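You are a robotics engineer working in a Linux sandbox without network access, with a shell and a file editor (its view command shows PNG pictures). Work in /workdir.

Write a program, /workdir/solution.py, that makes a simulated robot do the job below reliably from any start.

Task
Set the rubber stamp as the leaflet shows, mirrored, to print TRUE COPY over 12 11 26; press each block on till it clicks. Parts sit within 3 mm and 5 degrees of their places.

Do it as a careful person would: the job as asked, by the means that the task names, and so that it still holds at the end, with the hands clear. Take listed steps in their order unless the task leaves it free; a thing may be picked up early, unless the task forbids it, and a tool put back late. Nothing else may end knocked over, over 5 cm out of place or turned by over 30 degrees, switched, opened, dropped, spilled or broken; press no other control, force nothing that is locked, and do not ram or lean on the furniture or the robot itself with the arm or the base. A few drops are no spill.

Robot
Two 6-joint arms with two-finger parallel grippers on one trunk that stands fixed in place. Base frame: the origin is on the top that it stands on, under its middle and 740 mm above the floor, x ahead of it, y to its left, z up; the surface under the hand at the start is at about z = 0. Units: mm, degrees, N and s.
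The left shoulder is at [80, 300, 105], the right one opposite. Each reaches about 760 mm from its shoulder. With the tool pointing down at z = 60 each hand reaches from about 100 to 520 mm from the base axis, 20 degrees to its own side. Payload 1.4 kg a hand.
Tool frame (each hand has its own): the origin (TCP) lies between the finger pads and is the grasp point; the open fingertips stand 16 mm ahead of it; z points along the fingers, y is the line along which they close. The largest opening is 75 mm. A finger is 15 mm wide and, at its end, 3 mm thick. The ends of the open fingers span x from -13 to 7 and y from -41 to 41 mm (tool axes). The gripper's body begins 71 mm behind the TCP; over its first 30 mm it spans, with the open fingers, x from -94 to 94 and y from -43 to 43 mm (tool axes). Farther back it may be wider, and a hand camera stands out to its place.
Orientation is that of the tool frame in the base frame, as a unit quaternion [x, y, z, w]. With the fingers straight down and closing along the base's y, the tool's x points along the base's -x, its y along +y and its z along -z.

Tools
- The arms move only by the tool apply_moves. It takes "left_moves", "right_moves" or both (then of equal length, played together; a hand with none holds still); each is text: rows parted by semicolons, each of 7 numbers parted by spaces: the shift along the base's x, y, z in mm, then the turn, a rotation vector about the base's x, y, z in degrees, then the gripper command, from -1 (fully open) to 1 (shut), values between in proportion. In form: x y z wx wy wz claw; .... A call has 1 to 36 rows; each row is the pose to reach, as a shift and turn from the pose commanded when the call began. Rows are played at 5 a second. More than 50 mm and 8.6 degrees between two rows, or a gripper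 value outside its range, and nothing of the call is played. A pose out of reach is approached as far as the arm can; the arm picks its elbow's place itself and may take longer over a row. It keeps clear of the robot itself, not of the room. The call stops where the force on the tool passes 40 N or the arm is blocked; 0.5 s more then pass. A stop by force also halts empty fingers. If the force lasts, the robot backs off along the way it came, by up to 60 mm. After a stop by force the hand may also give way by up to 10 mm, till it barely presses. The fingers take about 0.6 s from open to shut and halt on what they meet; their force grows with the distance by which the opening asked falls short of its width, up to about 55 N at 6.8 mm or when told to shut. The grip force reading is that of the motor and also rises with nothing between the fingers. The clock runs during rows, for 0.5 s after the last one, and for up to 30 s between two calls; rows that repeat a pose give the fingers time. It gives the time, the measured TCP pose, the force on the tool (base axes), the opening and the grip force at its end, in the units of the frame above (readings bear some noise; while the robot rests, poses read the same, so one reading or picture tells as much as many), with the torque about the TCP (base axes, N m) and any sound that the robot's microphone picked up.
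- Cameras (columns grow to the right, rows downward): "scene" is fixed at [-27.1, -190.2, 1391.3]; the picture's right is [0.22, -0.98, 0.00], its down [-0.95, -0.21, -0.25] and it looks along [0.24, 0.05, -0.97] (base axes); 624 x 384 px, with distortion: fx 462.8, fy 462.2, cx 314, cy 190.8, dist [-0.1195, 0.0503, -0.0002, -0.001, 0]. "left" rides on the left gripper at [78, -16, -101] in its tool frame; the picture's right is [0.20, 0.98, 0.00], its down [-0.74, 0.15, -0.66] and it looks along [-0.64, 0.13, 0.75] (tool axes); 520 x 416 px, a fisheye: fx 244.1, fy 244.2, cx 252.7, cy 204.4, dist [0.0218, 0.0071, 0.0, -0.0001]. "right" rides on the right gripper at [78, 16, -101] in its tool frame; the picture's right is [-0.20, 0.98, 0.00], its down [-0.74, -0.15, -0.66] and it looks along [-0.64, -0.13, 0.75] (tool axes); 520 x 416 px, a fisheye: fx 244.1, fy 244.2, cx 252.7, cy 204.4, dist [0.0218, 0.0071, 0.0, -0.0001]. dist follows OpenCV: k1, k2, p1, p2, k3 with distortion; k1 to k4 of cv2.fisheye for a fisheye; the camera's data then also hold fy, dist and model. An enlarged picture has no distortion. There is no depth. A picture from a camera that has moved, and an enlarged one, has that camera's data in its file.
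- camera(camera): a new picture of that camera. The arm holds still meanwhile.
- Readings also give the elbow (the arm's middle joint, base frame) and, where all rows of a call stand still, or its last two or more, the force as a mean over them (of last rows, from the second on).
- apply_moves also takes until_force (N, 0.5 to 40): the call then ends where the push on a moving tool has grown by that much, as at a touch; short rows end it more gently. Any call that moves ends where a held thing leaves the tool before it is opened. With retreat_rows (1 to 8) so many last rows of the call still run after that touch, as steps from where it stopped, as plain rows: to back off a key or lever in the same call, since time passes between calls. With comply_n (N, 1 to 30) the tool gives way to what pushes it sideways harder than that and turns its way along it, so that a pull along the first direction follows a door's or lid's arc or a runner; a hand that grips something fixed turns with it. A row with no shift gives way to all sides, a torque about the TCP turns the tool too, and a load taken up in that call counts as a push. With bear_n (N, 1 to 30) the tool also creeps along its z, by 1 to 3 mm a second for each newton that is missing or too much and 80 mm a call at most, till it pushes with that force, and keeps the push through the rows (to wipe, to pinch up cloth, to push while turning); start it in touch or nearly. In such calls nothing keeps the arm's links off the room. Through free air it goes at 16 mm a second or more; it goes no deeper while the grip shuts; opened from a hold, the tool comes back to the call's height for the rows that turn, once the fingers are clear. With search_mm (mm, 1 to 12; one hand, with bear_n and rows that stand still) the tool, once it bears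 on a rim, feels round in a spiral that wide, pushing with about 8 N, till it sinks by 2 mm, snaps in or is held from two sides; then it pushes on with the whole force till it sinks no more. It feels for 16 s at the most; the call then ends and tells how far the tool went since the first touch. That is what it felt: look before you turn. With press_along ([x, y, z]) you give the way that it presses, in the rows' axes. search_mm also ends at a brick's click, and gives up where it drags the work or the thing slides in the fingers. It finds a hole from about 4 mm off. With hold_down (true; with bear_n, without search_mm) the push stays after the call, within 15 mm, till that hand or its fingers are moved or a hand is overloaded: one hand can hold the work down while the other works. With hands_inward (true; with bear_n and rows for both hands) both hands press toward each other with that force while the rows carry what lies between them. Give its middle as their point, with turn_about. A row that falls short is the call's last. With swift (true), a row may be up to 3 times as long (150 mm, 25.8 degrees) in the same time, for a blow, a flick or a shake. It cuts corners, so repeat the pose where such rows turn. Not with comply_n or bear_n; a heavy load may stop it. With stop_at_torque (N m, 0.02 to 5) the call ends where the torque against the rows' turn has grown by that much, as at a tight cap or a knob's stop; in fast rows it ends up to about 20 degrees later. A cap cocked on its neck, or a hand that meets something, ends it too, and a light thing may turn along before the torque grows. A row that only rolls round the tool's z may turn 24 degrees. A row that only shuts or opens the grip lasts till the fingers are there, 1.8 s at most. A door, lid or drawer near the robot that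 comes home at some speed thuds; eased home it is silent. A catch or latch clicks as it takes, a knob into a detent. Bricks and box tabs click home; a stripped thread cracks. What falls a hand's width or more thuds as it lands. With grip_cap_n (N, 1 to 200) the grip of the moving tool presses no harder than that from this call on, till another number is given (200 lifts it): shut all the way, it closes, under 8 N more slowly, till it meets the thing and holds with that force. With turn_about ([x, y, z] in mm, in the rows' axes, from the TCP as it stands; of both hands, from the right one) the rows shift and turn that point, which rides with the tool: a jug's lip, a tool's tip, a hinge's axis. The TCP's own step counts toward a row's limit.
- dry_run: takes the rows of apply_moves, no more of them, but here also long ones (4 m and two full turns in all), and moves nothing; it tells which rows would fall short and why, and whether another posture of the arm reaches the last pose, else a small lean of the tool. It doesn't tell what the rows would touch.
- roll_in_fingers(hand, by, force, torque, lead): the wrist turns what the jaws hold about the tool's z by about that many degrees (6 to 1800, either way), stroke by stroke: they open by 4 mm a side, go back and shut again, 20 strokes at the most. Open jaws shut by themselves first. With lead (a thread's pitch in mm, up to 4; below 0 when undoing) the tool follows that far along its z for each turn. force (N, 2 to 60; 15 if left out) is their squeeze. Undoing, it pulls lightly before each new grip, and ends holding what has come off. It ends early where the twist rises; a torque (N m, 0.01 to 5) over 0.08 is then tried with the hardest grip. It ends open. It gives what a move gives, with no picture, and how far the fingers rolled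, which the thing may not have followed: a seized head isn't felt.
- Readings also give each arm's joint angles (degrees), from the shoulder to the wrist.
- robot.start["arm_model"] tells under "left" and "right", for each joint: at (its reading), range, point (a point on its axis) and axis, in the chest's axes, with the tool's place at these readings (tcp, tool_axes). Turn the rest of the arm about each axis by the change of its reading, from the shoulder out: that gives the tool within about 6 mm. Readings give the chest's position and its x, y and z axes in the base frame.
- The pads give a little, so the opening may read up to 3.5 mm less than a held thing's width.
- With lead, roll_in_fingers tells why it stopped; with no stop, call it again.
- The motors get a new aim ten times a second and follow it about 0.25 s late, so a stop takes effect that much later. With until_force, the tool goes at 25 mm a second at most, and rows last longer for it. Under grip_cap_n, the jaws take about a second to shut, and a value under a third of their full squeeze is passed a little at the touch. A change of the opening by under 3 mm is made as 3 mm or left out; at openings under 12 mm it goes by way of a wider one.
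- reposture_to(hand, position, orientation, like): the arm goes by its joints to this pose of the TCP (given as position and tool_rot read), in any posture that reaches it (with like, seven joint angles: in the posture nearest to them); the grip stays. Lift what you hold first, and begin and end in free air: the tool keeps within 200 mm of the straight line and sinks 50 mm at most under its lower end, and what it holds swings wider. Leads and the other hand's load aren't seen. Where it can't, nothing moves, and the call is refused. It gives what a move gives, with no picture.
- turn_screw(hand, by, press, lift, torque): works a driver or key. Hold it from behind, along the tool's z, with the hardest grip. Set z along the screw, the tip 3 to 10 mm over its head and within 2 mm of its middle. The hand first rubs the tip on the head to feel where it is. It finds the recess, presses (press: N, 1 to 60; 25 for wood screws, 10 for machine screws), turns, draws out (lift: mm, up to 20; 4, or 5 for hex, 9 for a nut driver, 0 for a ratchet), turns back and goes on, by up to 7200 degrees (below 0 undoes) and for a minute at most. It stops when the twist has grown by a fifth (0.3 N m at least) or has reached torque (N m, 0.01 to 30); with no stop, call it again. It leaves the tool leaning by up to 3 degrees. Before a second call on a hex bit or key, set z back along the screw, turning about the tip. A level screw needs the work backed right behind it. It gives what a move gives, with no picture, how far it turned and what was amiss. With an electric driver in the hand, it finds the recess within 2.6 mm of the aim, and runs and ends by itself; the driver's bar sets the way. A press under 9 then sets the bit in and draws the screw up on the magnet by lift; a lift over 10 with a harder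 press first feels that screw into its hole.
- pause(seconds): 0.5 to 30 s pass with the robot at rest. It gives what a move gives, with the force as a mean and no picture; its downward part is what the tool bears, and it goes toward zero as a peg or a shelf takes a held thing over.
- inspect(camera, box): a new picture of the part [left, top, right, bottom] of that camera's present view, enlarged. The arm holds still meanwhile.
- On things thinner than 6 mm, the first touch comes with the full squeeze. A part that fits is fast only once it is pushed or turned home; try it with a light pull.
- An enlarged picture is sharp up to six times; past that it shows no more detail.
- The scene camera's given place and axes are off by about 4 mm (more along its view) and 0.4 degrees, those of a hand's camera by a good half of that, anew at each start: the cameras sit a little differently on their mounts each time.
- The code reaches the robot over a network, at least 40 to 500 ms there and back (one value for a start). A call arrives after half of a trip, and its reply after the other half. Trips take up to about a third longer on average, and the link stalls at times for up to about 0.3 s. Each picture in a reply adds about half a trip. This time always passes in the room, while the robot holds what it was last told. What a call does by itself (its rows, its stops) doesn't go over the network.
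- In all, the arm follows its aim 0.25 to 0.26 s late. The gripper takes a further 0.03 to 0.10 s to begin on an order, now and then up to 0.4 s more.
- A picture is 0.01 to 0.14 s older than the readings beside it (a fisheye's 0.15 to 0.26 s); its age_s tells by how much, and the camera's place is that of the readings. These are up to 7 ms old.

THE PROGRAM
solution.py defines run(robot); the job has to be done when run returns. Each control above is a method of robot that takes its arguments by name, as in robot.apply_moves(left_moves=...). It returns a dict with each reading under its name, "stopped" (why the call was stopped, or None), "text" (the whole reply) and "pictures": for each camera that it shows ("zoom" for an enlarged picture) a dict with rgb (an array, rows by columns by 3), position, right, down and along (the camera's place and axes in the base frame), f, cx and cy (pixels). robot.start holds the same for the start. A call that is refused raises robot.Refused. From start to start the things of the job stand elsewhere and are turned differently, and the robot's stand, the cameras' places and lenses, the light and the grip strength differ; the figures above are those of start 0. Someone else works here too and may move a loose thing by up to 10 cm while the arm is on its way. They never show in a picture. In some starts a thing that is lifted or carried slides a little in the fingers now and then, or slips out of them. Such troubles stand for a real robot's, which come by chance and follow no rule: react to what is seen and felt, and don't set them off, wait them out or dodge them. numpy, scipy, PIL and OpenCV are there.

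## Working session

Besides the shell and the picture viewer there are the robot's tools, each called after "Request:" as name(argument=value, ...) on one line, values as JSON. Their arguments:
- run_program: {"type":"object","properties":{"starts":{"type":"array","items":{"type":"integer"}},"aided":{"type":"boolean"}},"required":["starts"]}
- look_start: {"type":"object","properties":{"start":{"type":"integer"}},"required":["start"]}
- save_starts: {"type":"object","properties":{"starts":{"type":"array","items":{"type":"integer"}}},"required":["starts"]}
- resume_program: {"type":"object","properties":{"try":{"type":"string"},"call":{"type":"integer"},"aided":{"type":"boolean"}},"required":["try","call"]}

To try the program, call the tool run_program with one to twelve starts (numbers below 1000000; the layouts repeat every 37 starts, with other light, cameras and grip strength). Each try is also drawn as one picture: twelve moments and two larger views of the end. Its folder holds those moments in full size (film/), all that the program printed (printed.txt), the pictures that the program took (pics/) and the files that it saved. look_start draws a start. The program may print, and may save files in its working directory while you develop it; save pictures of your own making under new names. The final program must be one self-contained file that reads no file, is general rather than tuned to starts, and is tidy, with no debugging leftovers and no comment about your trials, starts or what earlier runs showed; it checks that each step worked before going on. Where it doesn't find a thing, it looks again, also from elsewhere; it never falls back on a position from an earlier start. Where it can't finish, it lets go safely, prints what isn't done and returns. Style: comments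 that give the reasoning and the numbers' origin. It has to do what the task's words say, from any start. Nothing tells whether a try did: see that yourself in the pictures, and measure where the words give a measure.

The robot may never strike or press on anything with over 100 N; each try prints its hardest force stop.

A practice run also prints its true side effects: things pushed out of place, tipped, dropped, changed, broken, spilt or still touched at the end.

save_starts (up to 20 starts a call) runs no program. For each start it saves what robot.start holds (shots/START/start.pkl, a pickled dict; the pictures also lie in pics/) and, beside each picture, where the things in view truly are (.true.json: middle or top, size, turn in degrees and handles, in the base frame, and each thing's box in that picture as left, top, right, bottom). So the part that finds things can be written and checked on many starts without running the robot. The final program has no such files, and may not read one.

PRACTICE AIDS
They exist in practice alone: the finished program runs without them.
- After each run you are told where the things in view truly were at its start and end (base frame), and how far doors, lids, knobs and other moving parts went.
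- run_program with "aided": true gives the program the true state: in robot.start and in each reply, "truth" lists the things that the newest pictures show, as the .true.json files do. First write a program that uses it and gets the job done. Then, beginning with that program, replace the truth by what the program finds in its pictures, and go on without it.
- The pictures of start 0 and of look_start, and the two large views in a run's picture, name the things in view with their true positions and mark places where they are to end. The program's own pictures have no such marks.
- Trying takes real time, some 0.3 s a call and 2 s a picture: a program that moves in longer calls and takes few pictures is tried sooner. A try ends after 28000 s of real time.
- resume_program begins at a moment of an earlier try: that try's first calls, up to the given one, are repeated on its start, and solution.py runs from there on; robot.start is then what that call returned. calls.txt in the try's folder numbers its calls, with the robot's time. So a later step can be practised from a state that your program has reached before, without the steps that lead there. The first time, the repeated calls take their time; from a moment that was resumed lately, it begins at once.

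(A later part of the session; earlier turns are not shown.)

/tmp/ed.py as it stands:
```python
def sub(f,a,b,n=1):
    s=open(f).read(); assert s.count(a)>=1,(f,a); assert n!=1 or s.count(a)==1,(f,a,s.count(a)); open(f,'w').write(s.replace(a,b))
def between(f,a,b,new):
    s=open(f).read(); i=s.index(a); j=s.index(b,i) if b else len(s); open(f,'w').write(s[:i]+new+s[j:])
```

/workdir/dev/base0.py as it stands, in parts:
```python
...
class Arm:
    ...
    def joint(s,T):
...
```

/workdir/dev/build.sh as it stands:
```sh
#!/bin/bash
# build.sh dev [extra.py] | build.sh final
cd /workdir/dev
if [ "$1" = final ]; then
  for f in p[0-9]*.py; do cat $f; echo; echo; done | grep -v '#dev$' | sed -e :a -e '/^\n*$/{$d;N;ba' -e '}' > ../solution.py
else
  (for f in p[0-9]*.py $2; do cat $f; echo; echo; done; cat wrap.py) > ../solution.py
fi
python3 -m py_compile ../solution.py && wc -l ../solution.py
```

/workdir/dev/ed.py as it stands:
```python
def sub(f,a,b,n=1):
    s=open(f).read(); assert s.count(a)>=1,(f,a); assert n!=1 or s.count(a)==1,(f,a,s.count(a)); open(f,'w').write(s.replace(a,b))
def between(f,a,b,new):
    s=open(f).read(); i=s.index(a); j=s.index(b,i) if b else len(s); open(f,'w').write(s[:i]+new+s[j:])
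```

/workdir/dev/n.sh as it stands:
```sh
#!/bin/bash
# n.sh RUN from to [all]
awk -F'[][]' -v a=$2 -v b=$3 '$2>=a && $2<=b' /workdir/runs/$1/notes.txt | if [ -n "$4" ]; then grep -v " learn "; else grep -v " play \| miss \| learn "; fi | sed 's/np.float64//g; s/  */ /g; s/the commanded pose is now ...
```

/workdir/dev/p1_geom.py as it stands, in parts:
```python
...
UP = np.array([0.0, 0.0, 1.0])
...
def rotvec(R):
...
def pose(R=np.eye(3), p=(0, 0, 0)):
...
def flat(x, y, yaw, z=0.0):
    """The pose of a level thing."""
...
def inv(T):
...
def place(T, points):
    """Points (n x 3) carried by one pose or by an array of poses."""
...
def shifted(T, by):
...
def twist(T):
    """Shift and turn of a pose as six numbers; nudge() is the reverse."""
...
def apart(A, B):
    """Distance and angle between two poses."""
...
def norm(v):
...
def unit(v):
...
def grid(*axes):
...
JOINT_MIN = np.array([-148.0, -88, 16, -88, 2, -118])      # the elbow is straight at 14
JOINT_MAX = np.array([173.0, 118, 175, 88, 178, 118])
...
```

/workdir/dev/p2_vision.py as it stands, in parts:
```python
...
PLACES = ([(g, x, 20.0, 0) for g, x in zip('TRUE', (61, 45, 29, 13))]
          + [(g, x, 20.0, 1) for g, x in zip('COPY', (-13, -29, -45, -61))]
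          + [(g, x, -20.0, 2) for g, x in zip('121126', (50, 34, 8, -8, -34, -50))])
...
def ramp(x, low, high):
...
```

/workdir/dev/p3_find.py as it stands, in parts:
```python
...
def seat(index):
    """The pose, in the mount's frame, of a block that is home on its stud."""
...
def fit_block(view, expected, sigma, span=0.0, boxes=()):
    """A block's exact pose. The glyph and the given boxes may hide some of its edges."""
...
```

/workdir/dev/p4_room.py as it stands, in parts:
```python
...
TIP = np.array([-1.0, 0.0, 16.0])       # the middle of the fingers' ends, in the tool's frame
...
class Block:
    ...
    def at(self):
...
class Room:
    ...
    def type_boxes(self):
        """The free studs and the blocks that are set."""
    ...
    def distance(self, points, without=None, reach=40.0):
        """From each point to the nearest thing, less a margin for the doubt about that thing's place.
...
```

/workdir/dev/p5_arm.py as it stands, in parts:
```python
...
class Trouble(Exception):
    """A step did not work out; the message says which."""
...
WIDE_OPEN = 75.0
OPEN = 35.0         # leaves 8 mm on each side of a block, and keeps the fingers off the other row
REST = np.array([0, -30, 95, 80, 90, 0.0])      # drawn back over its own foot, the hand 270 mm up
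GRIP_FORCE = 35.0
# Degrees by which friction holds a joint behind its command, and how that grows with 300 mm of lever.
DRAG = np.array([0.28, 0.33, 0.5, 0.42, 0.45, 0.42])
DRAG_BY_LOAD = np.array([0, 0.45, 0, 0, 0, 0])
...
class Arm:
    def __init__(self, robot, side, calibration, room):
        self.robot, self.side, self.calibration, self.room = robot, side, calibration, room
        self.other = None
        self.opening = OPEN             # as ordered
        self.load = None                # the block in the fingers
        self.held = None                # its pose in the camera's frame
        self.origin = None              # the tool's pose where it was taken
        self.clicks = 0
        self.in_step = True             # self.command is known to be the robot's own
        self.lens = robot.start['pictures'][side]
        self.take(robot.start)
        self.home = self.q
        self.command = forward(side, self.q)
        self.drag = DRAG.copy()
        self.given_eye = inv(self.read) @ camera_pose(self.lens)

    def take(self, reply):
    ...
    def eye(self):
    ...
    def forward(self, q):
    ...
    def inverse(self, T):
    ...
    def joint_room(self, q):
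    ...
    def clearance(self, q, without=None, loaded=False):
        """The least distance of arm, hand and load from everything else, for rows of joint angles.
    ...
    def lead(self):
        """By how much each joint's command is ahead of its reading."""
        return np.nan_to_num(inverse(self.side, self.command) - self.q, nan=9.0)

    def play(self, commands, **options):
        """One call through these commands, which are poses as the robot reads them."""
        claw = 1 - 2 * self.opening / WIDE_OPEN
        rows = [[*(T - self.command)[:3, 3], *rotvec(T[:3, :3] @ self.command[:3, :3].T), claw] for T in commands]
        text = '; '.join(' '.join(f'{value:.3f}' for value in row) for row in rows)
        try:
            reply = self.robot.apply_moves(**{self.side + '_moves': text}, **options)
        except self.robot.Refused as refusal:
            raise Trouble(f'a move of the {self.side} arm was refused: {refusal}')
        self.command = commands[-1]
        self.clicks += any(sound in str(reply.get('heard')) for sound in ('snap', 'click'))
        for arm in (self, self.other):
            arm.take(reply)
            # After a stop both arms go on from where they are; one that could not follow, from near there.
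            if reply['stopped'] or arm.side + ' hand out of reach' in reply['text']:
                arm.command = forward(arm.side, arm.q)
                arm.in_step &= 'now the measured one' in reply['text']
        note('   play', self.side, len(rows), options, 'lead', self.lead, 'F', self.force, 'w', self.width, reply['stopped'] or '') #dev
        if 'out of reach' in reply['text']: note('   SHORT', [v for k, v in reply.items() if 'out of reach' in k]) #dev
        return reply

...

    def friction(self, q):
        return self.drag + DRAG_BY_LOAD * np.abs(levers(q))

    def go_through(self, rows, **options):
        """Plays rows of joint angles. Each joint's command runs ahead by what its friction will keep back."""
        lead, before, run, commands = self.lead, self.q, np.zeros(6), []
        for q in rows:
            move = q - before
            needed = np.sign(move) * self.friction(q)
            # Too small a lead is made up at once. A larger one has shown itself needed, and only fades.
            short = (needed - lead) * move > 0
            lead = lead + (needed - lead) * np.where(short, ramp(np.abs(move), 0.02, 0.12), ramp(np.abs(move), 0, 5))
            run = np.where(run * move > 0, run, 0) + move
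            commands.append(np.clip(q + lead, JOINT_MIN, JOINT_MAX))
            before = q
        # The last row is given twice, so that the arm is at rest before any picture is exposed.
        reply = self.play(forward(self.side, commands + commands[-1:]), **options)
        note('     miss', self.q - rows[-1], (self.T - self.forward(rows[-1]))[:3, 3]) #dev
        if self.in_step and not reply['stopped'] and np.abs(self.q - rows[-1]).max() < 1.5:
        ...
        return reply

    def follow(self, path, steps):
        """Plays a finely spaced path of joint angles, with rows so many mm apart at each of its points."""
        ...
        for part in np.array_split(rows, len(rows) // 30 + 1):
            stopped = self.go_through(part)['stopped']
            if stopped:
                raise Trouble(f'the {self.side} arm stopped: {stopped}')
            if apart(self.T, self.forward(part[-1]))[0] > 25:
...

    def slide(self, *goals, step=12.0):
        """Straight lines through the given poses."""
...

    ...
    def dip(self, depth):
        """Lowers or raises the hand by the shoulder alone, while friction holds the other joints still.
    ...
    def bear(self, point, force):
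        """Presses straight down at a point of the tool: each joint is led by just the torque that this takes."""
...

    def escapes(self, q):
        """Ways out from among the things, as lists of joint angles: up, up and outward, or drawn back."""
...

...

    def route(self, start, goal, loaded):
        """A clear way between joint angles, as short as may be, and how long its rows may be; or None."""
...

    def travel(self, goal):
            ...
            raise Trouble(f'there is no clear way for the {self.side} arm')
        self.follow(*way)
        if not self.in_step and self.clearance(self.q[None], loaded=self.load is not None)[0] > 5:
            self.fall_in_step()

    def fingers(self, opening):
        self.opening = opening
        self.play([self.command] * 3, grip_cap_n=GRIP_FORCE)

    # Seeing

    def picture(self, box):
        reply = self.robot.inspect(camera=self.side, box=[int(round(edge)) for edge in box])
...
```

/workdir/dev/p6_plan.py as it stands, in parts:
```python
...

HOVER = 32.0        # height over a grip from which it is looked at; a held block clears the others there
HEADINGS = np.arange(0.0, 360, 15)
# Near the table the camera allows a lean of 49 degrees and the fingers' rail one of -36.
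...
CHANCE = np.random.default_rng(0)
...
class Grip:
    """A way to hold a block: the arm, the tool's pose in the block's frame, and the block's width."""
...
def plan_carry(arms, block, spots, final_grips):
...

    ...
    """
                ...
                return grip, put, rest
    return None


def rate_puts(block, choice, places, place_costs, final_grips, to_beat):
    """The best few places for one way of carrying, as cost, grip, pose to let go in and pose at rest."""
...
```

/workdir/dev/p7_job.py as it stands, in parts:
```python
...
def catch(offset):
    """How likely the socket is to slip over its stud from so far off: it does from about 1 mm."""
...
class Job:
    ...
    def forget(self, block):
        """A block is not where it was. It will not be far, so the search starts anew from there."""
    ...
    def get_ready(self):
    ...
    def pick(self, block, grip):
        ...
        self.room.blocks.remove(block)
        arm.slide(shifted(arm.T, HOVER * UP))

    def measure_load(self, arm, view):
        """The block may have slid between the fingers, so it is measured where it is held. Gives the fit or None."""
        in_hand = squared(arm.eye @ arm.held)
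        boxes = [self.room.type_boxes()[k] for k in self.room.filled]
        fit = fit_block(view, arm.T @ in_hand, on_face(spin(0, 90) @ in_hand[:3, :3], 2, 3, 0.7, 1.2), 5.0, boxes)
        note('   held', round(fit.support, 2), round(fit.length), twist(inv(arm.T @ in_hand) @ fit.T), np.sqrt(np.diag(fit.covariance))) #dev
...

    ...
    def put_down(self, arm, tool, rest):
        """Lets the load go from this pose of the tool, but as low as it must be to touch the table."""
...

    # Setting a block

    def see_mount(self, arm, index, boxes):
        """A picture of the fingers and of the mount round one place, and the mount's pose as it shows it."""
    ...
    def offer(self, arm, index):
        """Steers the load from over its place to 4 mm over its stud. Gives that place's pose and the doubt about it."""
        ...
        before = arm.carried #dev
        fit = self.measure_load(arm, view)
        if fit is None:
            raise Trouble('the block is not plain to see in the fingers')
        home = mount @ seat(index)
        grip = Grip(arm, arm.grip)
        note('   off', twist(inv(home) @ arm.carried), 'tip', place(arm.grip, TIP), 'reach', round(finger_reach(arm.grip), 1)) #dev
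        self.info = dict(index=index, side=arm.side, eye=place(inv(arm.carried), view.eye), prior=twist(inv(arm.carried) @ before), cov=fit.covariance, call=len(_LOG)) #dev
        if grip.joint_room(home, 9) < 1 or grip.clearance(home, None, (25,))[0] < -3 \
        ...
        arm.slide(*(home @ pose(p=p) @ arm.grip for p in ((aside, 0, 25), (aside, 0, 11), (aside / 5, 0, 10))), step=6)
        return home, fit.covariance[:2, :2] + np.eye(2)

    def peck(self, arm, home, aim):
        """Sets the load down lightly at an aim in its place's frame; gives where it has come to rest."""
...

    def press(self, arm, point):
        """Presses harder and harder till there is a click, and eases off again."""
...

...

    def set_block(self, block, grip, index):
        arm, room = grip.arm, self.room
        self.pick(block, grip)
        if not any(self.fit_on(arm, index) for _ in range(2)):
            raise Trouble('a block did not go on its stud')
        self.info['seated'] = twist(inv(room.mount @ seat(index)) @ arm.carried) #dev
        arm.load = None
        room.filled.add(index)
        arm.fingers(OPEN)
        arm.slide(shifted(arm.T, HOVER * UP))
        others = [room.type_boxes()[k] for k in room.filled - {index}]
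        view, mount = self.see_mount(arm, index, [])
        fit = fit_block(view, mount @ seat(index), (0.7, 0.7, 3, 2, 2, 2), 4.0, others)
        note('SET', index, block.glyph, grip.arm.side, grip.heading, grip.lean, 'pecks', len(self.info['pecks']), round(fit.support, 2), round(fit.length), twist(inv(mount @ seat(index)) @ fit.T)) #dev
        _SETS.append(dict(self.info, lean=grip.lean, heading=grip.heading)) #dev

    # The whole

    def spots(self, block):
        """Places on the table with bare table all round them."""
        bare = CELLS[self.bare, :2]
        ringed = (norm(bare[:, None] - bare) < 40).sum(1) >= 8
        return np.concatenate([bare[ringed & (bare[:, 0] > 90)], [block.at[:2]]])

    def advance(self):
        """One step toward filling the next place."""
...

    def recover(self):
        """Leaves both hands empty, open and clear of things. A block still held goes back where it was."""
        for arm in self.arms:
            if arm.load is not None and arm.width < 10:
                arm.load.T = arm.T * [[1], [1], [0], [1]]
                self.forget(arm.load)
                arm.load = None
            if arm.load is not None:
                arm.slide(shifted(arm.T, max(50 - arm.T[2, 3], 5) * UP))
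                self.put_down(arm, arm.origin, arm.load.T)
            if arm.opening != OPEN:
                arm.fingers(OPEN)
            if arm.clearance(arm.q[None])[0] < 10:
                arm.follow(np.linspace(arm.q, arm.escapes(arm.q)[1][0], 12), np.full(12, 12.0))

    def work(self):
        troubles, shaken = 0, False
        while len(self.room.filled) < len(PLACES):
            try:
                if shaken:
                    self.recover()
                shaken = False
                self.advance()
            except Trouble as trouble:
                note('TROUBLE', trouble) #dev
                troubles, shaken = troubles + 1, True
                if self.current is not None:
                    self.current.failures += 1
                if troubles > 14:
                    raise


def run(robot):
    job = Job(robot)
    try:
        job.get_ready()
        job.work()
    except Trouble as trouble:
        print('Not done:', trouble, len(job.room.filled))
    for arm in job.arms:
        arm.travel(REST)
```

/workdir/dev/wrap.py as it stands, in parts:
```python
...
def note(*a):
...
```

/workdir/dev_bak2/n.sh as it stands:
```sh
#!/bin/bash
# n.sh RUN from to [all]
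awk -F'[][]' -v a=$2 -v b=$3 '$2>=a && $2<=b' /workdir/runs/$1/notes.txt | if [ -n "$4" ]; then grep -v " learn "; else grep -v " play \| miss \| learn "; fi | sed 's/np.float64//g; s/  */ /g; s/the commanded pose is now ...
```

```bash
cd /workdir/dev; cat > /tmp/a.py <<'E'
exec(open('ed.py').read())
f='p5_arm.py'
sub(f,"self.in_step = True             # self.command is known to be the robot's own","self.in_step = True             # self.aim is known to be what the robot counts its rows from")
sub(f,'''        self.home = self.q
        self.command = forward(side, self.q)
''','''        self.home = self.aim = self.q
''')
sub(f,"return np.nan_to_num(inverse(self.side, self.command) - self.q, nan=9.0)","return self.aim - self.q")
between(f,"    def play(self","    def friction",'''    def play(self, aims, **options):
        """One call that commands these rows of joint angles."""
        # The last row is given twice, so that the arm is at rest before any picture is exposed.
        aims = np.clip([*aims, aims[-1]], JOINT_MIN, JOINT_MAX)
        before, claw = forward(self.side, self.aim), 1 - 2 * self.opening / WIDE_OPEN
        rows = [[*(T - before)[:3, 3], *rotvec(T[:3, :3] @ before[:3, :3].T), claw] for T in forward(self.side, aims)]
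        text = '; '.join(' '.join(f'{value:.3f}' for value in row) for row in rows)
        try:
            reply = self.robot.apply_moves(**{self.side + '_moves': text}, **options)
        except self.robot.Refused as refusal:
            self.in_step = False
            raise Trouble(f'a move of the {self.side} arm was refused: {refusal}')
        self.aim = aims[-1]
        self.clicks += any(sound in str(reply.get('heard')) for sound in ('snap', 'click'))
        for arm in (self, self.other):
            arm.take(reply)
            # After a stop both arms go on from about where they are, and so does one that could not follow.
            if reply['stopped'] or arm.side + ' hand out of reach' in reply['text']:
                arm.aim, arm.in_step = arm.q, False
        note('   play', self.side, len(rows), options, 'lead', self.lead, 'F', self.force, 'w', self.width, reply['stopped'] or '') #dev
        if 'out of reach' in reply['text']: note('   SHORT', [v for k, v in reply.items() if 'out of reach' in k]) #dev
        if reply['stopped']:
            raise Trouble(f'the {self.side} arm {reply["stopped"]}')

    def ease(self, *aims):
        """Takes the command through these joint angles in small steps."""
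        self.play([row for a, b in zip([self.aim, *aims], aims)
                   for row in np.linspace(a, b, int(np.abs(b - a).sum() / 4) + 2)[1:]])

    def fall_in_step(self):
        """Rows count from the robot's last command. If that is in doubt, this sets it anew (in free air)."""
        if self.in_step or self.among_things():
            return
        aim, T = self.q, forward(self.side, self.q)
        try:
            self.take(self.robot.reposture_to(
                hand=self.side, position=T[:3, 3].tolist(), like=np.insert(aim, 2, 0).tolist(),
                orientation=Rotation.from_matrix(T[:3, :3]).as_quat().tolist()))
        except self.robot.Refused:
            note('   in step refused') #dev
            return      # it is tried again on the next way
        self.aim, self.in_step = aim, True
        note('   in step', self.lead) #dev

    def among_things(self):
        return self.room.distance(place(self.T, TIP[None]))[0] < 18

''')
between(f,"    def go_through","    def follow",'''    def go_through(self, rows):
        """Plays rows of joint angles. Each joint's command runs ahead by what its friction will keep back."""
        lead, before, run, aims = self.lead, self.q, np.zeros(6), []
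        for q in rows:
            move = q - before
            needed = np.sign(move) * self.friction(q)
            # Too small a lead is made up at once. A larger one has shown itself needed, and only fades.
            short = (needed - lead) * move > 0
            lead = lead + (needed - lead) * np.where(short, ramp(np.abs(move), 0.02, 0.12), ramp(np.abs(move), 0, 5))
            run = np.where(run * move > 0, run, 0) + move
            aims.append(q + lead)
            before = q
        self.play(aims)
        note('     miss', self.q - rows[-1], (self.T - self.forward(rows[-1]))[:3, 3]) #dev
        if apart(self.T, self.forward(rows[-1]))[0] > 25:
            self.in_step = False
            raise Trouble(f'the {self.side} arm fell short of its aim')
        if self.in_step and np.abs(self.q - rows[-1]).max() < 1.5:
            self.drag += 0.15 * np.where(np.abs(run) > 4, self.lead * np.sign(run) - self.friction(self.q), 0)

''')
between(f,"            stopped = self.go_through(part)","    def slide",'''            self.go_through(part)

''')
between(f,"    def escapes","    def route",'''    def lifted(self, q, up, out=0, spare=4):
        """Joint angles with the hand higher up and farther out, and so many degrees to spare in each joint."""
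        T = self.forward(q)
        angles = self.inverse(shifted(T, up * UP + out * unit((T[:3, 3] - self.root) * [1, 1, 0])))
        # Where the wrist cannot keep the hand's lean, the shoulder swings the whole arm up.
        return angles if self.joint_room(angles) > spare else q + [0, (out - up) / 6, -out / 4, 0, 0, 0]

    def rise(self, height=HOVER):
        self.follow(np.linspace(self.q, self.lifted(self.q, height, spare=0), 12), np.full(12, 12.0))

    def escapes(self, q):
        """Ways out from among the things, as lists of joint angles: up, up and outward, or drawn back."""
        ways = [[self.lifted(q, up)] for up in (0, 30, 70, 120, 180)]
        ways += [[self.lifted(q, 20), self.lifted(q, up, out)] for up, out in ((50, 60), (110, 130), (100, -70))]
        return ways + [[self.lifted(q, up), np.r_[q[0], shoulder, REST[2:5], q[5]]]
                       for up, shoulder in ((40, -30), (120, -10))]

''')
between(f,"        self.follow(*way)\n","    # Seeing",'''        self.fall_in_step()
        self.follow(*way)
        self.fall_in_step()

    def fingers(self, opening):
        self.opening = opening
        self.play([self.aim] * 2, grip_cap_n=GRIP_FORCE)

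''')
sub(f,"GRIP_FORCE = 35.0\n","GRIP_FORCE = 35.0\nHOVER = 32.0        # height over a grip from which it is looked at; a held block clears the others there\n")
sub('p6_plan.py',"HOVER = 32.0        # height over a grip from which it is looked at; a held block clears the others there\n","")
f='p7_job.py'
sub(f,"arm.slide(shifted(arm.T, HOVER * UP))","arm.rise()",0)
between(f,"        fit = self.measure_load(arm, view)\n        if fit is None:","        home = mount @ seat(index)",'''        doubt = self.measure_load(arm, view) + np.eye(2)
''')
sub(f,"cov=fit.covariance","cov=doubt")
sub(f,"return home, fit.covariance[:2, :2] + np.eye(2)","return home, doubt")
sub(f,'''so it is measured where it is held. Gives the fit or None."""''','''so it is measured where it is held.

        Gives the covariance of its x and y. If it is too much in the shade, it counts as held where it was taken.
        """''')
sub(f,'''            return None
        arm.held = inv(arm.T @ arm.eye) @ fit.T
        return fit
''','''            return np.diag([4.0, 0.5])
        arm.held = inv(arm.T @ arm.eye) @ fit.T
        return fit.covariance[:2, :2]
''')
between(f,"    def press(self","    def set_block",'''    def press(self, arm, forces):
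        """Presses harder and harder till there is a click, and eases off again."""
        clicks, touching, middle = arm.clicks, arm.q, inv(arm.grip)[:3, 3]
        for force in forces:
            arm.bear(middle, force)
            note('   bear', force, arm.force, place(arm.T, middle) - place(arm.forward(touching), middle)) #dev
            self.info['force'] = force #dev
            if arm.clicks > clicks:
                break
        arm.ease(touching)
        return arm.clicks > clicks

    def fit_on(self, arm, index):
        """Feels for the stud, at the likeliest spots first, and presses the load on it."""
        home, doubt = self.offer(arm, index)
        spots = grid(np.arange(-6, 6.1, 0.5), np.arange(-4, 4.1, 0.5))
        chance = (1 + (spots @ np.linalg.inv(doubt) * spots).sum(1) / 6) ** -4
        heights, level = [], 4.2
        for _ in range(12):
            *at, height = self.peck(arm, home, spots[np.argmax(catch(spots[:, None] - spots) @ chance)])
            if height > 14:
                break           # it has come down on its neighbour
            # On the stud's top a block is 6 mm above its place; with its socket over the stud, about 2.
            heights.append(height)
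            if height < max(level, np.median(heights) - 2.5):
                # Friction keeps back about 3 N. More force than is needed could unseat the mount.
                if self.press(arm, (12, 17, 21, 25, 28, 31, 34)[:6 + (arm.load.failures > 1)]):
                    return
                level = min(level, height - 2.5 * (len(heights) > 3))
            chance *= 1 - catch(spots - at)
            arm.dip(height - 12)
        arm.rise()

''')
between(f,"    def set_block","    # The whole",'''    def set_block(self, block, grip, index):
        arm, room = grip.arm, self.room
        self.pick(block, grip)
        clicks = arm.clicks
        try:
            for _ in range(2):
                if arm.clicks == clicks:
                    self.fit_on(arm, index)
        finally:
            # Whatever else happens, a block that has clicked must be let go: the mount would come up with it.
            if arm.clicks > clicks:
                arm.load = None
                room.filled.add(index)
        if arm.load is not None:
            raise Trouble('a block did not go on its stud')
        self.info['seated'] = twist(inv(room.mount @ seat(index)) @ arm.carried) #dev
        arm.fingers(OPEN)
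        arm.rise()
        others = [room.type_boxes()[k] for k in room.filled - {index}]
        view, mount = self.see_mount(arm, index, [])
        fit = fit_block(view, mount @ seat(index), (0.7, 0.7, 3, 2, 2, 2), 4.0, others)
        note('SET', index, block.glyph, grip.arm.side, grip.heading, grip.lean, 'pecks', len(self.info['pecks']), 'force', self.info.get('force'), round(fit.support, 2), round(fit.length), twist(inv(mount @ seat(index)) @ fit.T)) #dev
        _SETS.append(dict(self.info, lean=grip.lean, heading=grip.heading)) #dev

''')
sub(f,"    # Setting a block\n",'''    def put_back(self, arm):
        """Puts the load down as it was taken, in its old place or the nearest free one."""
        block = arm.load
        grip = Grip(arm, inv(block.T) @ arm.origin)
        shifts = np.pad(self.spots(block) - block.at[:2], ((0, 0), (0, 1)))
        rests = shifted(block.T, shifts[np.argsort(norm(shifts))[:120]])
        gaps = norm(rests[:, None, :3, 3] - np.array([b.at for b in self.room.blocks] + [1e4 * UP])).min(1)
        costs = (norm(rests[:, :3, 3] - block.at) + 20 * np.maximum(2 - grip.clearance(rests, None), 0)
                 + 1000 * ((gaps < 24) | (grip.joint_room(rests) < 3)) + 15 * block.failures * CHANCE.random(len(rests)))
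        self.put_down(arm, rests[costs.argmin()] @ grip.T, rests[costs.argmin()])

    # Setting a block
''')
between(f,"    def recover",None,'''    def recover(self):
        """Leaves both hands empty, open and clear of things."""
        for arm in self.arms:
            if arm.load is not None:
                arm.fingers(0.0)
                if arm.width < 10:      # it has slipped out
                    note('LOST', arm.T[:3, 3], place(inv(self.room.mount), arm.T[:3, 3])) #dev
                    arm.load.T = flat(*arm.T[:2, 3], 0)
                    self.forget(arm.load)
                    arm.load = None
            if arm.load is None and arm.opening != OPEN:
                arm.fingers(OPEN)
            for _ in range(2):
                if arm.among_things():
                    arm.rise()
            arm.fall_in_step()
            if arm.load is not None:
                self.put_back(arm)

    def work(self):
        """Goes on till all is set, or till 25 steps have failed since a block was last set."""
        troubles, shaken = [], False
        while len(self.room.filled) < len(PLACES):
            if len(_LOG) > 1500: raise Trouble('too many calls') #dev
            try:
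                if shaken:
                    self.recover()
                shaken = False
                self.advance()
            except Trouble as trouble:
                note('TROUBLE', trouble) #dev
                troubles.append(len(self.room.filled))
                shaken = True
                if self.current is not None:
                    self.current.failures += 1
                if troubles.count(troubles[-1]) > 25:
                    raise


def run(robot):
    job = Job(robot)
    try:
        job.get_ready()
        job.work()
    except Trouble as trouble:
        print('Not done:', trouble, len(job.room.filled))
        job.recover()
    for arm in job.arms:
        arm.travel(REST)
''')
E
python3 - < /tmp/a.py; grep -n "command" p5_arm.py p7_job.py | grep "self.command\|arm.command"; ./build.sh dev
```

```text
2028 ../solution.py
```

Request:
run_program(starts=[1,3,5,9,21,22])

```text
start 1: the program ran to its end; ended at 2288 s after 1560 calls; force stops 1, the hardest at 44 N; side effects: none; picture: runs/020_start1/film.png
truly, at the start (base frame, mm): letter t block middle [433.0, -390.0, 7.0], turned 158.0 degrees; letter r block middle [373.0, -221.0, 7.0], turned 40.0 degrees; letter u block middle [140.0, 121.0, 7.0], turned -9.0 degrees; letter e block middle [163.0, -78.0, 7.0], turned 124.0 degrees; letter c block middle [191.0, -446.0, 7.0], turned 54.0 degrees; letter o block middle [225.0, 44.0, 7.0], turned -42.0 degrees; letter p block middle [266.0, -316.0, 7.0], turned 101.0 degrees; letter y block middle [323.0, 92.0, 7.0], turned 45.0 degrees; figure one block middle [440.0, -22.0, 7.0], turned -138.0 degrees; figure two block middle [208.0, -127.0, 7.0], turned 171.0 degrees; figure one block middle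 [421.0, -110.0, 7.0], turned -99.0 degrees; figure one block middle [288.0, -412.0, 7.0], turned 56.0 degrees; figure two block middle [313.0, -269.0, 7.0], turned -105.0 degrees; figure six block middle [380.0, -124.0, 7.0], turned -151.0 degrees; leaflet middle [593.0, -257.0, 133.0], turned -90.0 degrees; stamp mount middle [296.0, -129.0, 51.0], turned -95.0 degrees
truly, at the end (base frame, mm): letter t block middle [314.0, -179.0, 99.0], turned -95.0 degrees; letter r block middle [316.0, -163.0, 99.0], turned -96.0 degrees; letter u block middle [318.0, -147.0, 99.0], turned -96.0 degrees; letter e block middle [319.0, -131.0, 99.0], turned -96.0 degrees; letter c block middle [322.0, -106.0, 99.0], turned -96.0 degrees; letter o block middle [324.0, -90.0, 99.0], turned 84.0 degrees; letter p block middle [325.0, -74.0, 99.0], turned -96.0 degrees; letter y block middle [327.0, -58.0, 99.0], turned -96.0 degrees; figure one block middle [282.0, -106.0, 99.0], turned -95.0 degrees; figure two block middle [284.0, -81.0, 99.0], turned -96.0 degrees; figure one block middle [280.0, -122.0, 99.0], turned -96.0 degrees; figure one block middle [276.0, -164.0, 99.0], turned -96.0 degrees; figure two block middle [277.0, -148.0, 99.0], turned -96.0 degrees; figure six block middle [286.0, -65.0, 99.0], turned -96.0 degrees; stamp mount middle [301.0, -116.0, 59.0], turned -96.0 degrees; leaflet middle [593.0, -257.0, 133.0], turned -90.0 degrees
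calls 1560 real s 3893 cpu 63

start 3: the program ran to its end; ended at 2231 s after 1410 calls; force stops 0; side effects: none; picture: runs/020_start3/film.png
truly, at the start (base frame, mm): letter t block middle [197.0, -175.0, 7.0], turned -149.0 degrees; letter r block middle [433.0, 195.0, 7.0], turned -36.0 degrees; letter u block middle [386.0, 416.0, 7.0], turned -30.0 degrees; letter e block middle [442.0, -168.0, 7.0], turned -163.0 degrees; letter c block middle [413.0, 115.0, 7.0], turned -41.0 degrees; letter o block middle [177.0, 377.0, 7.0], turned 127.0 degrees; letter p block middle [437.0, 64.0, 7.0], turned -154.0 degrees; letter y block middle [480.0, 480.0, 7.0], turned 150.0 degrees; figure one block middle [240.0, 281.0, 7.0], turned 135.0 degrees; figure two block middle [175.0, 151.0, 7.0], turned -22.0 degrees; figure one block middle [348.0, 328.0, 7.0], turned 49.0 degrees; figure one block middle [342.0, -228.0, 7.0], turned 131.0 degrees; figure two block middle [219.0, 110.0, 7.0], turned 83.0 degrees; figure six block middle [326.0, 481.0, 7.0], turned -128.0 degrees; stamp mount middle [326.0, 134.0, 51.0], turned -97.0 degrees; leaflet middle [619.0, 104.0, 133.0], turned -104.0 degrees
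truly, at the end (base frame, mm): letter t block middle [335.0, 65.0, 99.0], turned -97.0 degrees; letter r block middle [337.0, 81.0, 99.0], turned -97.0 degrees; letter u block middle [339.0, 97.0, 99.0], turned -97.0 degrees; letter e block middle [341.0, 113.0, 99.0], turned -98.0 degrees; letter c block middle [344.0, 138.0, 99.0], turned -98.0 degrees; letter o block middle [346.0, 154.0, 99.0], turned -97.0 degrees; letter p block middle [348.0, 170.0, 99.0], turned -97.0 degrees; letter y block middle [350.0, 186.0, 99.0], turned -97.0 degrees; figure one block middle [399.0, 376.0, 9.0], turned -131.0 degrees; figure two block middle [298.0, 97.0, 100.0], turned -97.0 degrees; figure one block middle [348.0, 328.0, 7.0], turned 49.0 degrees; figure one block middle [297.0, 81.0, 100.0], turned -96.0 degrees; figure two block middle [214.0, 115.0, 9.0], turned 97.0 degrees; figure six block middle [326.0, 481.0, 7.0], turned -128.0 degrees; stamp mount middle [322.0, 128.0, 59.0], turned -97.0 degrees
Not done: the mount is not plain to see 10
calls 1410 real s 3393 cpu 84

start 5: the program ran to its end; ended at 2368 s after 1505 calls; force stops 0; side effects: none; picture: runs/020_start5/film.png
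truly, at the start (base frame, mm): letter t block middle [378.0, -201.0, 7.0], turned -124.0 degrees; letter r block middle [433.0, 35.0, 7.0], turned 170.0 degrees; letter u block middle [242.0, 91.0, 7.0], turned -96.0 degrees; letter e block middle [555.0, 27.0, 7.0], turned -44.0 degrees; letter c block middle [410.0, -136.0, 7.0], turned 86.0 degrees; letter o block middle [557.0, -217.0, 7.0], turned -112.0 degrees; letter p block middle [450.0, 98.0, 7.0], turned 133.0 degrees; letter y block middle [373.0, 61.0, 7.0], turned 172.0 degrees; figure one block middle [628.0, -218.0, 7.0], turned 18.0 degrees; figure two block middle [284.0, -42.0, 7.0], turned 87.0 degrees; figure one block middle [571.0, 82.0, 7.0], turned -179.0 degrees; figure one block middle [497.0, 62.0, 7.0], turned 120.0 degrees; figure two block middle [311.0, -159.0, 7.0], turned -74.0 degrees; figure six block middle [369.0, -86.0, 7.0], turned -55.0 degrees; stamp mount middle [515.0, -71.0, 51.0], turned -10.0 degrees; leaflet middle [643.0, 223.0, 133.0], turned -3.0 degrees
truly, at the end (base frame, mm): letter t block middle [578.0, -62.0, 91.0], turned -10.0 degrees; letter r block middle [563.0, -59.0, 91.0], turned -9.0 degrees; letter u block middle [547.0, -56.0, 91.0], turned -9.0 degrees; letter e block middle [531.0, -54.0, 91.0], turned -9.0 degrees; letter c block middle [506.0, -49.0, 91.0], turned -9.0 degrees; letter o block middle [490.0, -47.0, 91.0], turned -10.0 degrees; letter p block middle [474.0, -44.0, 91.0], turned -9.0 degrees; letter y block middle [379.0, 33.0, 9.0], turned 64.0 degrees; figure one block middle [355.0, -349.0, 9.0], turned -63.0 degrees; figure two block middle [290.0, -37.0, 9.0], turned 46.0 degrees; figure one block middle [348.0,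 233.0, 9.0], turned 89.0 degrees; figure one block middle [373.0, 151.0, 7.0], turned 150.0 degrees; figure two block middle [299.0, -154.0, 9.0], turned -46.0 degrees; figure six block middle [342.0, -91.0, 9.0], turned 124.0 degrees; stamp mount middle [515.0, -71.0, 51.0], turned -10.0 degrees
Not done: too many calls 7
calls 1505 real s 3648 cpu 63

start 9: the program ran to its end; ended at 2254 s after 1547 calls; force stops 0; side effects: none; picture: runs/020_start9/film.png
truly, at the start (base frame, mm): letter t block middle [370.0, -247.0, 7.0], turned 48.0 degrees; letter r block middle [414.0, 81.0, 7.0], turned 88.0 degrees; letter u block middle [325.0, 55.0, 7.0], turned -102.0 degrees; letter e block middle [257.0, 31.0, 7.0], turned 146.0 degrees; letter c block middle [499.0, -200.0, 7.0], turned -119.0 degrees; letter o block middle [149.0, 14.0, 7.0], turned 138.0 degrees; letter p block middle [313.0, -280.0, 7.0], turned 128.0 degrees; letter y block middle [168.0, -224.0, 7.0], turned -12.0 degrees; figure one block middle [489.0, -89.0, 7.0], turned -152.0 degrees; figure two block middle [272.0, 199.0, 7.0], turned 11.0 degrees; figure one block middle [399.0, -292.0, 7.0], turned 73.0 degrees; figure one block middle [335.0, -327.0, 7.0], turned 153.0 degrees; figure two block middle [392.0, -84.0, 7.0], turned 16.0 degrees; figure six block middle [223.0, -245.0, 7.0], turned 52.0 degrees; stamp mount middle [296.0, -143.0, 51.0], turned -77.0 degrees; leaflet middle [613.0, -18.0, 133.0], turned -78.0 degrees
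truly, at the end (base frame, mm): letter t block middle [330.0, -197.0, 91.0], turned -76.0 degrees; letter r block middle [326.0, -182.0, 91.0], turned -76.0 degrees; letter u block middle [322.0, -166.0, 91.0], turned -76.0 degrees; letter e block middle [318.0, -151.0, 91.0], turned -76.0 degrees; letter c block middle [312.0, -126.0, 91.0], turned -76.0 degrees; letter o block middle [309.0, -110.0, 91.0], turned 104.0 degrees; letter p block middle [305.0, -95.0, 91.0], turned -76.0 degrees; letter y block middle [301.0, -79.0, 91.0], turned -77.0 degrees; figure one block middle [275.0, -140.0, 91.0], turned -77.0 degrees; figure two block middle [269.0, -115.0, 91.0], turned -76.0 degrees; figure one block middle [278.0, -155.0, 91.0], turned -76.0 degrees; figure one block middle [288.0, -196.0, 91.0], turned -76.0 degrees; figure two block middle [284.0, -180.0, 91.0], turned -76.0 degrees; figure six block middle [265.0, -99.0, 91.0], turned -76.0 degrees; stamp mount middle [296.0, -143.0, 51.0], turned -77.0 degrees
calls 1547 real s 3654 cpu 65

start 21: the program ran to its end; ended at 2012 s after 1190 calls; force stops 1, the hardest at 40 N; side effects: none; picture: runs/020_start21/film.png
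truly, at the start (base frame, mm): letter t block middle [187.0, -250.0, 7.0], turned -155.0 degrees; letter r block middle [287.0, 115.0, 7.0], turned -58.0 degrees; letter e block middle [300.0, -258.0, 7.0], turned 92.0 degrees; letter c block middle [475.0, -82.0, 7.0], turned 34.0 degrees; letter o block middle [176.0, 6.0, 7.0], turned -62.0 degrees; letter p block middle [194.0, -83.0, 7.0], turned 114.0 degrees; letter y block middle [403.0, 94.0, 7.0], turned 145.0 degrees; figure one block middle [418.0, -36.0, 7.0], turned 75.0 degrees; figure two block middle [170.0, 84.0, 7.0], turned -16.0 degrees; figure one block middle [408.0, -144.0, 7.0], turned 155.0 degrees; figure one block middle [100.0, 8.0, 7.0], turned -160.0 degrees; figure two block middle [530.0, 231.0, 7.0], turned -177.0 degrees; figure six block middle [458.0, 88.0, 7.0], turned -101.0 degrees; stamp mount middle [302.0, -23.0, 51.0], turned -101.0 degrees; leaflet middle [632.0, -102.0, 133.0], turned -100.0 degrees
truly, at the end (base frame, mm): letter t block middle [311.0, -96.0, 101.0], turned -100.0 degrees; letter r block middle [314.0, -80.0, 100.0], turned -100.0 degrees; letter u block middle [317.0, -64.0, 99.0], turned -100.0 degrees; letter e block middle [320.0, -49.0, 98.0], turned -100.0 degrees; letter c block middle [324.0, -23.0, 96.0], turned -100.0 degrees; letter o block middle [327.0, -8.0, 96.0], turned -100.0 degrees; letter p block middle [330.0, 8.0, 95.0], turned -100.0 degrees; letter y block middle [332.0, 24.0, 94.0], turned -100.0 degrees; figure one block middle [474.0, -122.0, 9.0], turned -172.0 degrees; figure two block middle [277.0, -62.0, 104.0], turned -100.0 degrees; figure one block middle [274.0, -78.0, 105.0], turned -100.0 degrees; figure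 one block middle [173.0, 150.0, 9.0], turned -141.0 degrees; figure two block middle [397.0, 273.0, 9.0], turned -88.0 degrees; figure six block middle [458.0, 88.0, 7.0], turned -101.0 degrees; stamp mount middle [297.0, -34.0, 59.0], turned -100.0 degrees
Not done: the mount is not plain to see 10
calls 1190 real s 3015 cpu 77

start 22: the program ran to its end; ended at 2441 s after 1371 calls; force stops 0; side effects: none; picture: runs/020_start22/film.png
truly, at the start (base frame, mm): letter t block middle [380.0, 53.0, 7.0], turned -166.0 degrees; letter r block middle [279.0, 120.0, 7.0], turned -167.0 degrees; letter u block middle [158.0, -50.0, 7.0], turned 105.0 degrees; letter e block middle [114.0, 18.0, 7.0], turned 1.0 degrees; letter c block middle [343.0, -376.0, 7.0], turned -70.0 degrees; letter o block middle [331.0, 197.0, 7.0], turned -128.0 degrees; letter p block middle [167.0, -399.0, 7.0], turned 23.0 degrees; letter y block middle [276.0, 197.0, 7.0], turned 17.0 degrees; figure one block middle [143.0, -243.0, 7.0], turned -33.0 degrees; figure two block middle [452.0, -113.0, 7.0], turned -100.0 degrees; figure one block middle [411.0, -31.0, 7.0], turned -23.0 degrees; figure one block middle [284.0, -330.0, 7.0], turned 73.0 degrees; figure two block middle [338.0, 260.0, 7.0], turned -88.0 degrees; figure six block middle [164.0, 73.0, 7.0], turned 44.0 degrees; leaflet middle [620.0, -180.0, 133.0], turned -87.0 degrees; stamp mount middle [297.0, -63.0, 51.0], turned -92.0 degrees
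truly, at the end (base frame, mm): letter t block middle [315.0, -124.0, 98.0], turned -90.0 degrees; letter r block middle [316.0, -108.0, 98.0], turned -91.0 degrees; letter u block middle [316.0, -92.0, 98.0], turned -91.0 degrees; letter e block middle [316.0, -76.0, 98.0], turned -91.0 degrees; letter c block middle [316.0, -51.0, 98.0], turned -91.0 degrees; letter o block middle [317.0, -35.0, 98.0], turned 89.0 degrees; letter p block middle [317.0, -19.0, 98.0], turned -90.0 degrees; letter y block middle [317.0, -3.0, 98.0], turned -91.0 degrees; figure one block middle [276.0, -71.0, 93.0], turned -90.0 degrees; figure two block middle [276.0, -96.0, 93.0], turned -91.0 degrees; figure one block middle [450.0, -55.0, 9.0], turned -59.0 degrees; figure one block middle [276.0, -112.0, 93.0], turned -91.0 degrees; figure two block middle [338.0, 260.0, 7.0], turned -88.0 degrees; figure six block middle [171.0, 96.0, 9.0], turned -136.0 degrees; stamp mount middle [301.0, -63.0, 55.0], turned -91.0 degrees; leaflet middle [620.0, -180.0, 133.0], turned -87.0 degrees
Not done: the fingers did not get down round a block 11
calls 1371 real s 3541 cpu 82
```

```bash
cd /workdir/dev; cat > sum.sh <<'E'
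#!/bin/bash
# sum.sh RUNNO
for d in /workdir/runs/$1_start*; do echo "== $(basename $d)"; grep "SET" $d/notes.txt | awk '{printf "%s%s %s%s/%s p%s f%s; ",$1,$4,substr($5,1,1),$6/180,$7,$9,$11}'; echo; grep "TROUBLE\|LOST" $d/notes.txt | sed 's/the commanded pose.*//; s/(the readings.*//; s/TROUBLE //' | awk -F'] ' '{k=substr($2,1,100); if(!(k in n)) o[++m]=k; n[k]++; if(n[k]<7) c[k]=c[k] " " substr($1,2)} END{for(i=1;i<=m;i++) print "  " n[o[i]] "x " o[i] " @" c[o[i]]}'; done
E
chmod +x sum.sh; ./sum.sh 020
```

```text
== 020_start1
[100]T r0/0 p1 f17; [255]R r0/0 p12 f31; [623]U l1/30 p1 f17; [650]E r0/0 p3 f21; [668]C r0/0 p1 f21; [696]O l1/20 p3 f17; [720]P r0/10 p2 f17; [738]Y r0/10 p1 f21; [826]1 r0/0 p12 f31; [914]2 r0/0 p12 f31; [993]1 r0/0 p12 f31; [1368]1 r0/10 p12 f34; [1463]2 r0/0 p12 f31; [1558]6 r0/10 p12 f31; 
  6x the mount is not plain to see @ 442 463 482 500 1171 1269
  1x the left arm stopped in row 2 (left hand): the force on the tool passed its limit at 44 N  @ 529
  1x a block did not go on its stud @ 1154
== 020_start21
[122]T r0/10 p6 f21; [379]R l1/20 p2 f17; [418]U r0/20 p2 f17; [442]E r0/10 p3 f17; [472]C r0/20 p4 f21; [529]O r0/20 p1 f17; [554]P l1/10 p2 f17; [593]Y l1/10 p1 f21; [669]1 r0/10 p12 f31; 
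  1x the right arm fell short of its aim @ 237
  1x a block is not plain to see @ 277
  1x the block sits badly in the fingers @ 563
  25x the mount is not plain to see @ 762 771 788 818 837 852
  1x the right arm stopped in row 1 (right hand): the force on the tool passed its limit at 40 N  @ 805
== 020_start22
[258]T r0/20 p1 f12; [309]R r0/10 p1 f17; [327]U r0/10 p1 f17; [423]E r0/10 p12 f31; [444]C r0/10 p2 f21; [514]O l1/20 p1 f21; [537]P r0/10 p1 f21; [557]Y l1/10 p1 f21; [660]1 r0/0 p12 f31; [698]2 r0/0 p5 f12; 
  31x the mount is not plain to see @ 803 817 835 851 867 883
  1x something is in the way of the fingers @ 1012
  1x a block is no longer as it was seen @ 1201
  1x the fingers did not get down round a block @ 1367
== 020_start3
[104]T l1/10 p2 f21; [269]R l1/10 p1 f17; [367]U l0/0 p3 f17; [408]E l1/30 p2 f21; [505]C l1/0 p12 f31; [621]O l0/0 p12 f31; [794]P l1/0 p5 f12; [832]Y l0/0 p1 f17; [941]1 r0/20 p12 f31; [979]2 l1/0 p1 f21; 
  1x a block has been moved @ 273
  1x how a block lies is not plain @ 292
  28x the mount is not plain to see @ 513 953 986 1002 1018 1035
  1x a block did not go on its stud @ 741
  1x the fingers did not get down round a block @ 753
  1x the left arm stopped in row 23 (left hand): the held thing left the tool;  @ 803
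  1x LOST [420.23 467.41  52.7  @ 805
== 020_start5
[111]T r1/45 p2 f25; [743]R r1/38 p1 f21; [1365]U r1/38 p5 f25; [1388]E r1/38 p1 f21; [1431]C r1/30 p6 f25; [1448]O r1/30 p1 f17; [1503]P r1/30 p1 f17; 
  2x a block is no longer as it was seen @ 84 238
  13x a block did not go on its stud @ 363 508 651 856 889 921
  1x a block is not plain to see @ 777
== 020_start9
[204]T r0/0 p2 f17; [426]R r0/20 p2 f21; [449]U r0/10 p2 f17; [466]E r0/0 p1 f25; [503]C r0/0 p5 f21; [592]O r1/0 p12 f31; [698]P r0/0 p4 f21; [726]Y r0/10 p3 f21; [741]1 r0/0 p1 f12; [828]2 r0/0 p12 f31; [911]1 r0/0 p12 f31; [1047]1 r0/0 p12 f31; [1140]2 r0/20 p12 f31; [1545]6 r1/0 p12 f34; 
  2x a block did not go on its stud @ 1290 1451
```

```bash
cd /workdir/dev; ./n.sh 020_start9 515 540 | grep -v settle | cut -c1-120; for s in 1 3 5 9 21 22; do echo == $s; grep -A2 HEARD ../runs/020_start$s/notes.txt | grep -v "play\|HEARD\|--" | awk '{ if ($2=="bear") printf "%s b%s; ",$1,$3; else printf "%s %s; ", $1,$2}'; echo; done; grep -h HEARD ../runs/020_*/notes.txt | cut -d']' -f2 | sort | uniq -c
```

```text
[515] bear 17 [ 0.2 -0.3 14.8] [-0.09 0.08 -1.16]
[516] bear 21 [-0.9 0. 19.1] [-0.33 0.41 -1.65]
[517] bear 25 [-1.7 -0.4 23.5] [-0.88 -0.39 -3.44]
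[518] bear 28 [ 0.9 0.2 26. ] [-1.52 -1.06 -6.48]
[519] bear 31 [-0.7 -1.4 30.1] [-1.66 -0.86 -6.93]
[525] peck [ 1. -0.5] [-0.98 -0.22 9.45] [-2.54 -0.29 1.87] [-1.7 -0.9 1.9]
[526] bear 12 [-1.2 -0.7 9.1] [ 0.09 -0.66 -0.48]
[527] bear 17 [ 1.7 -0.2 14.7] [ 0.15 -0.78 -0.86]
[528] bear 21 [ 0.6 -0.8 20.6] [ 0.25 -1.01 -1.45]
[529] bear 25 [-0.6 -0.3 22.6] [-0.42 -1.83 -3.28]
[530] bear 28 [-0.6 0. 25. ] [-0.49 -2.51 -6.52]
[531] bear 31 [-0.9 -1.2 29.7] [-0.87 -2.01 -6.84]
[537] peck [ 1. -0.5] [-1.14 -0.51 9.25] [-2.09 -0.52 1.69] [-1. -1. 2.1]
[538] bear 12 [-1.7 -1.1 10.8] [-0.08 -0.24 -0.54]
[539] bear 17 [-1.4 -0.4 13.4] [ 0.24 -0.69 -0.85]
[540] bear 21 [-0.8 -1.6 19.2] [ 0.07 -0.59 -1.26]
== 1
[96] b17; [196] peck; [619] b17; [646] b21; [664] b21; [692] b17; [716] b17; [734] b21; [752] peck; [841] peck; [928] peck; [1297] peck; [1382] peck; [1477] peck; 
== 3
[100] b21; [265] b17; [363] b17; [404] b21; [420] peck; [544] peck; [790] b12; [828] b17; [861] peck; [975] b21; 
== 5
[107] b25; [739] b21; [1361] b25; [1384] b21; [1427] b25; [1444] b17; [1499] b17; 
== 9
[200] b17; [422] b21; [445] b17; [462] b25; [499] b21; [513] peck; [694] b21; [722] b21; [737] b12; [756] peck; [849] peck; [988] peck; [1077] peck; [1474] peck; 
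== 21
[118] b21; [375] b17; [414] b17; [438] b17; [468] b21; [525] b17; [550] b17; [589] b21; [607] peck; [681] peck; 
== 22
[254] b12; [305] b17; [323] b17; [339] peck; [440] b21; [510] b21; [533] b21; [553] b21; [572] peck; [694] b12; [945] b12; 
     66     HEARD snap
```

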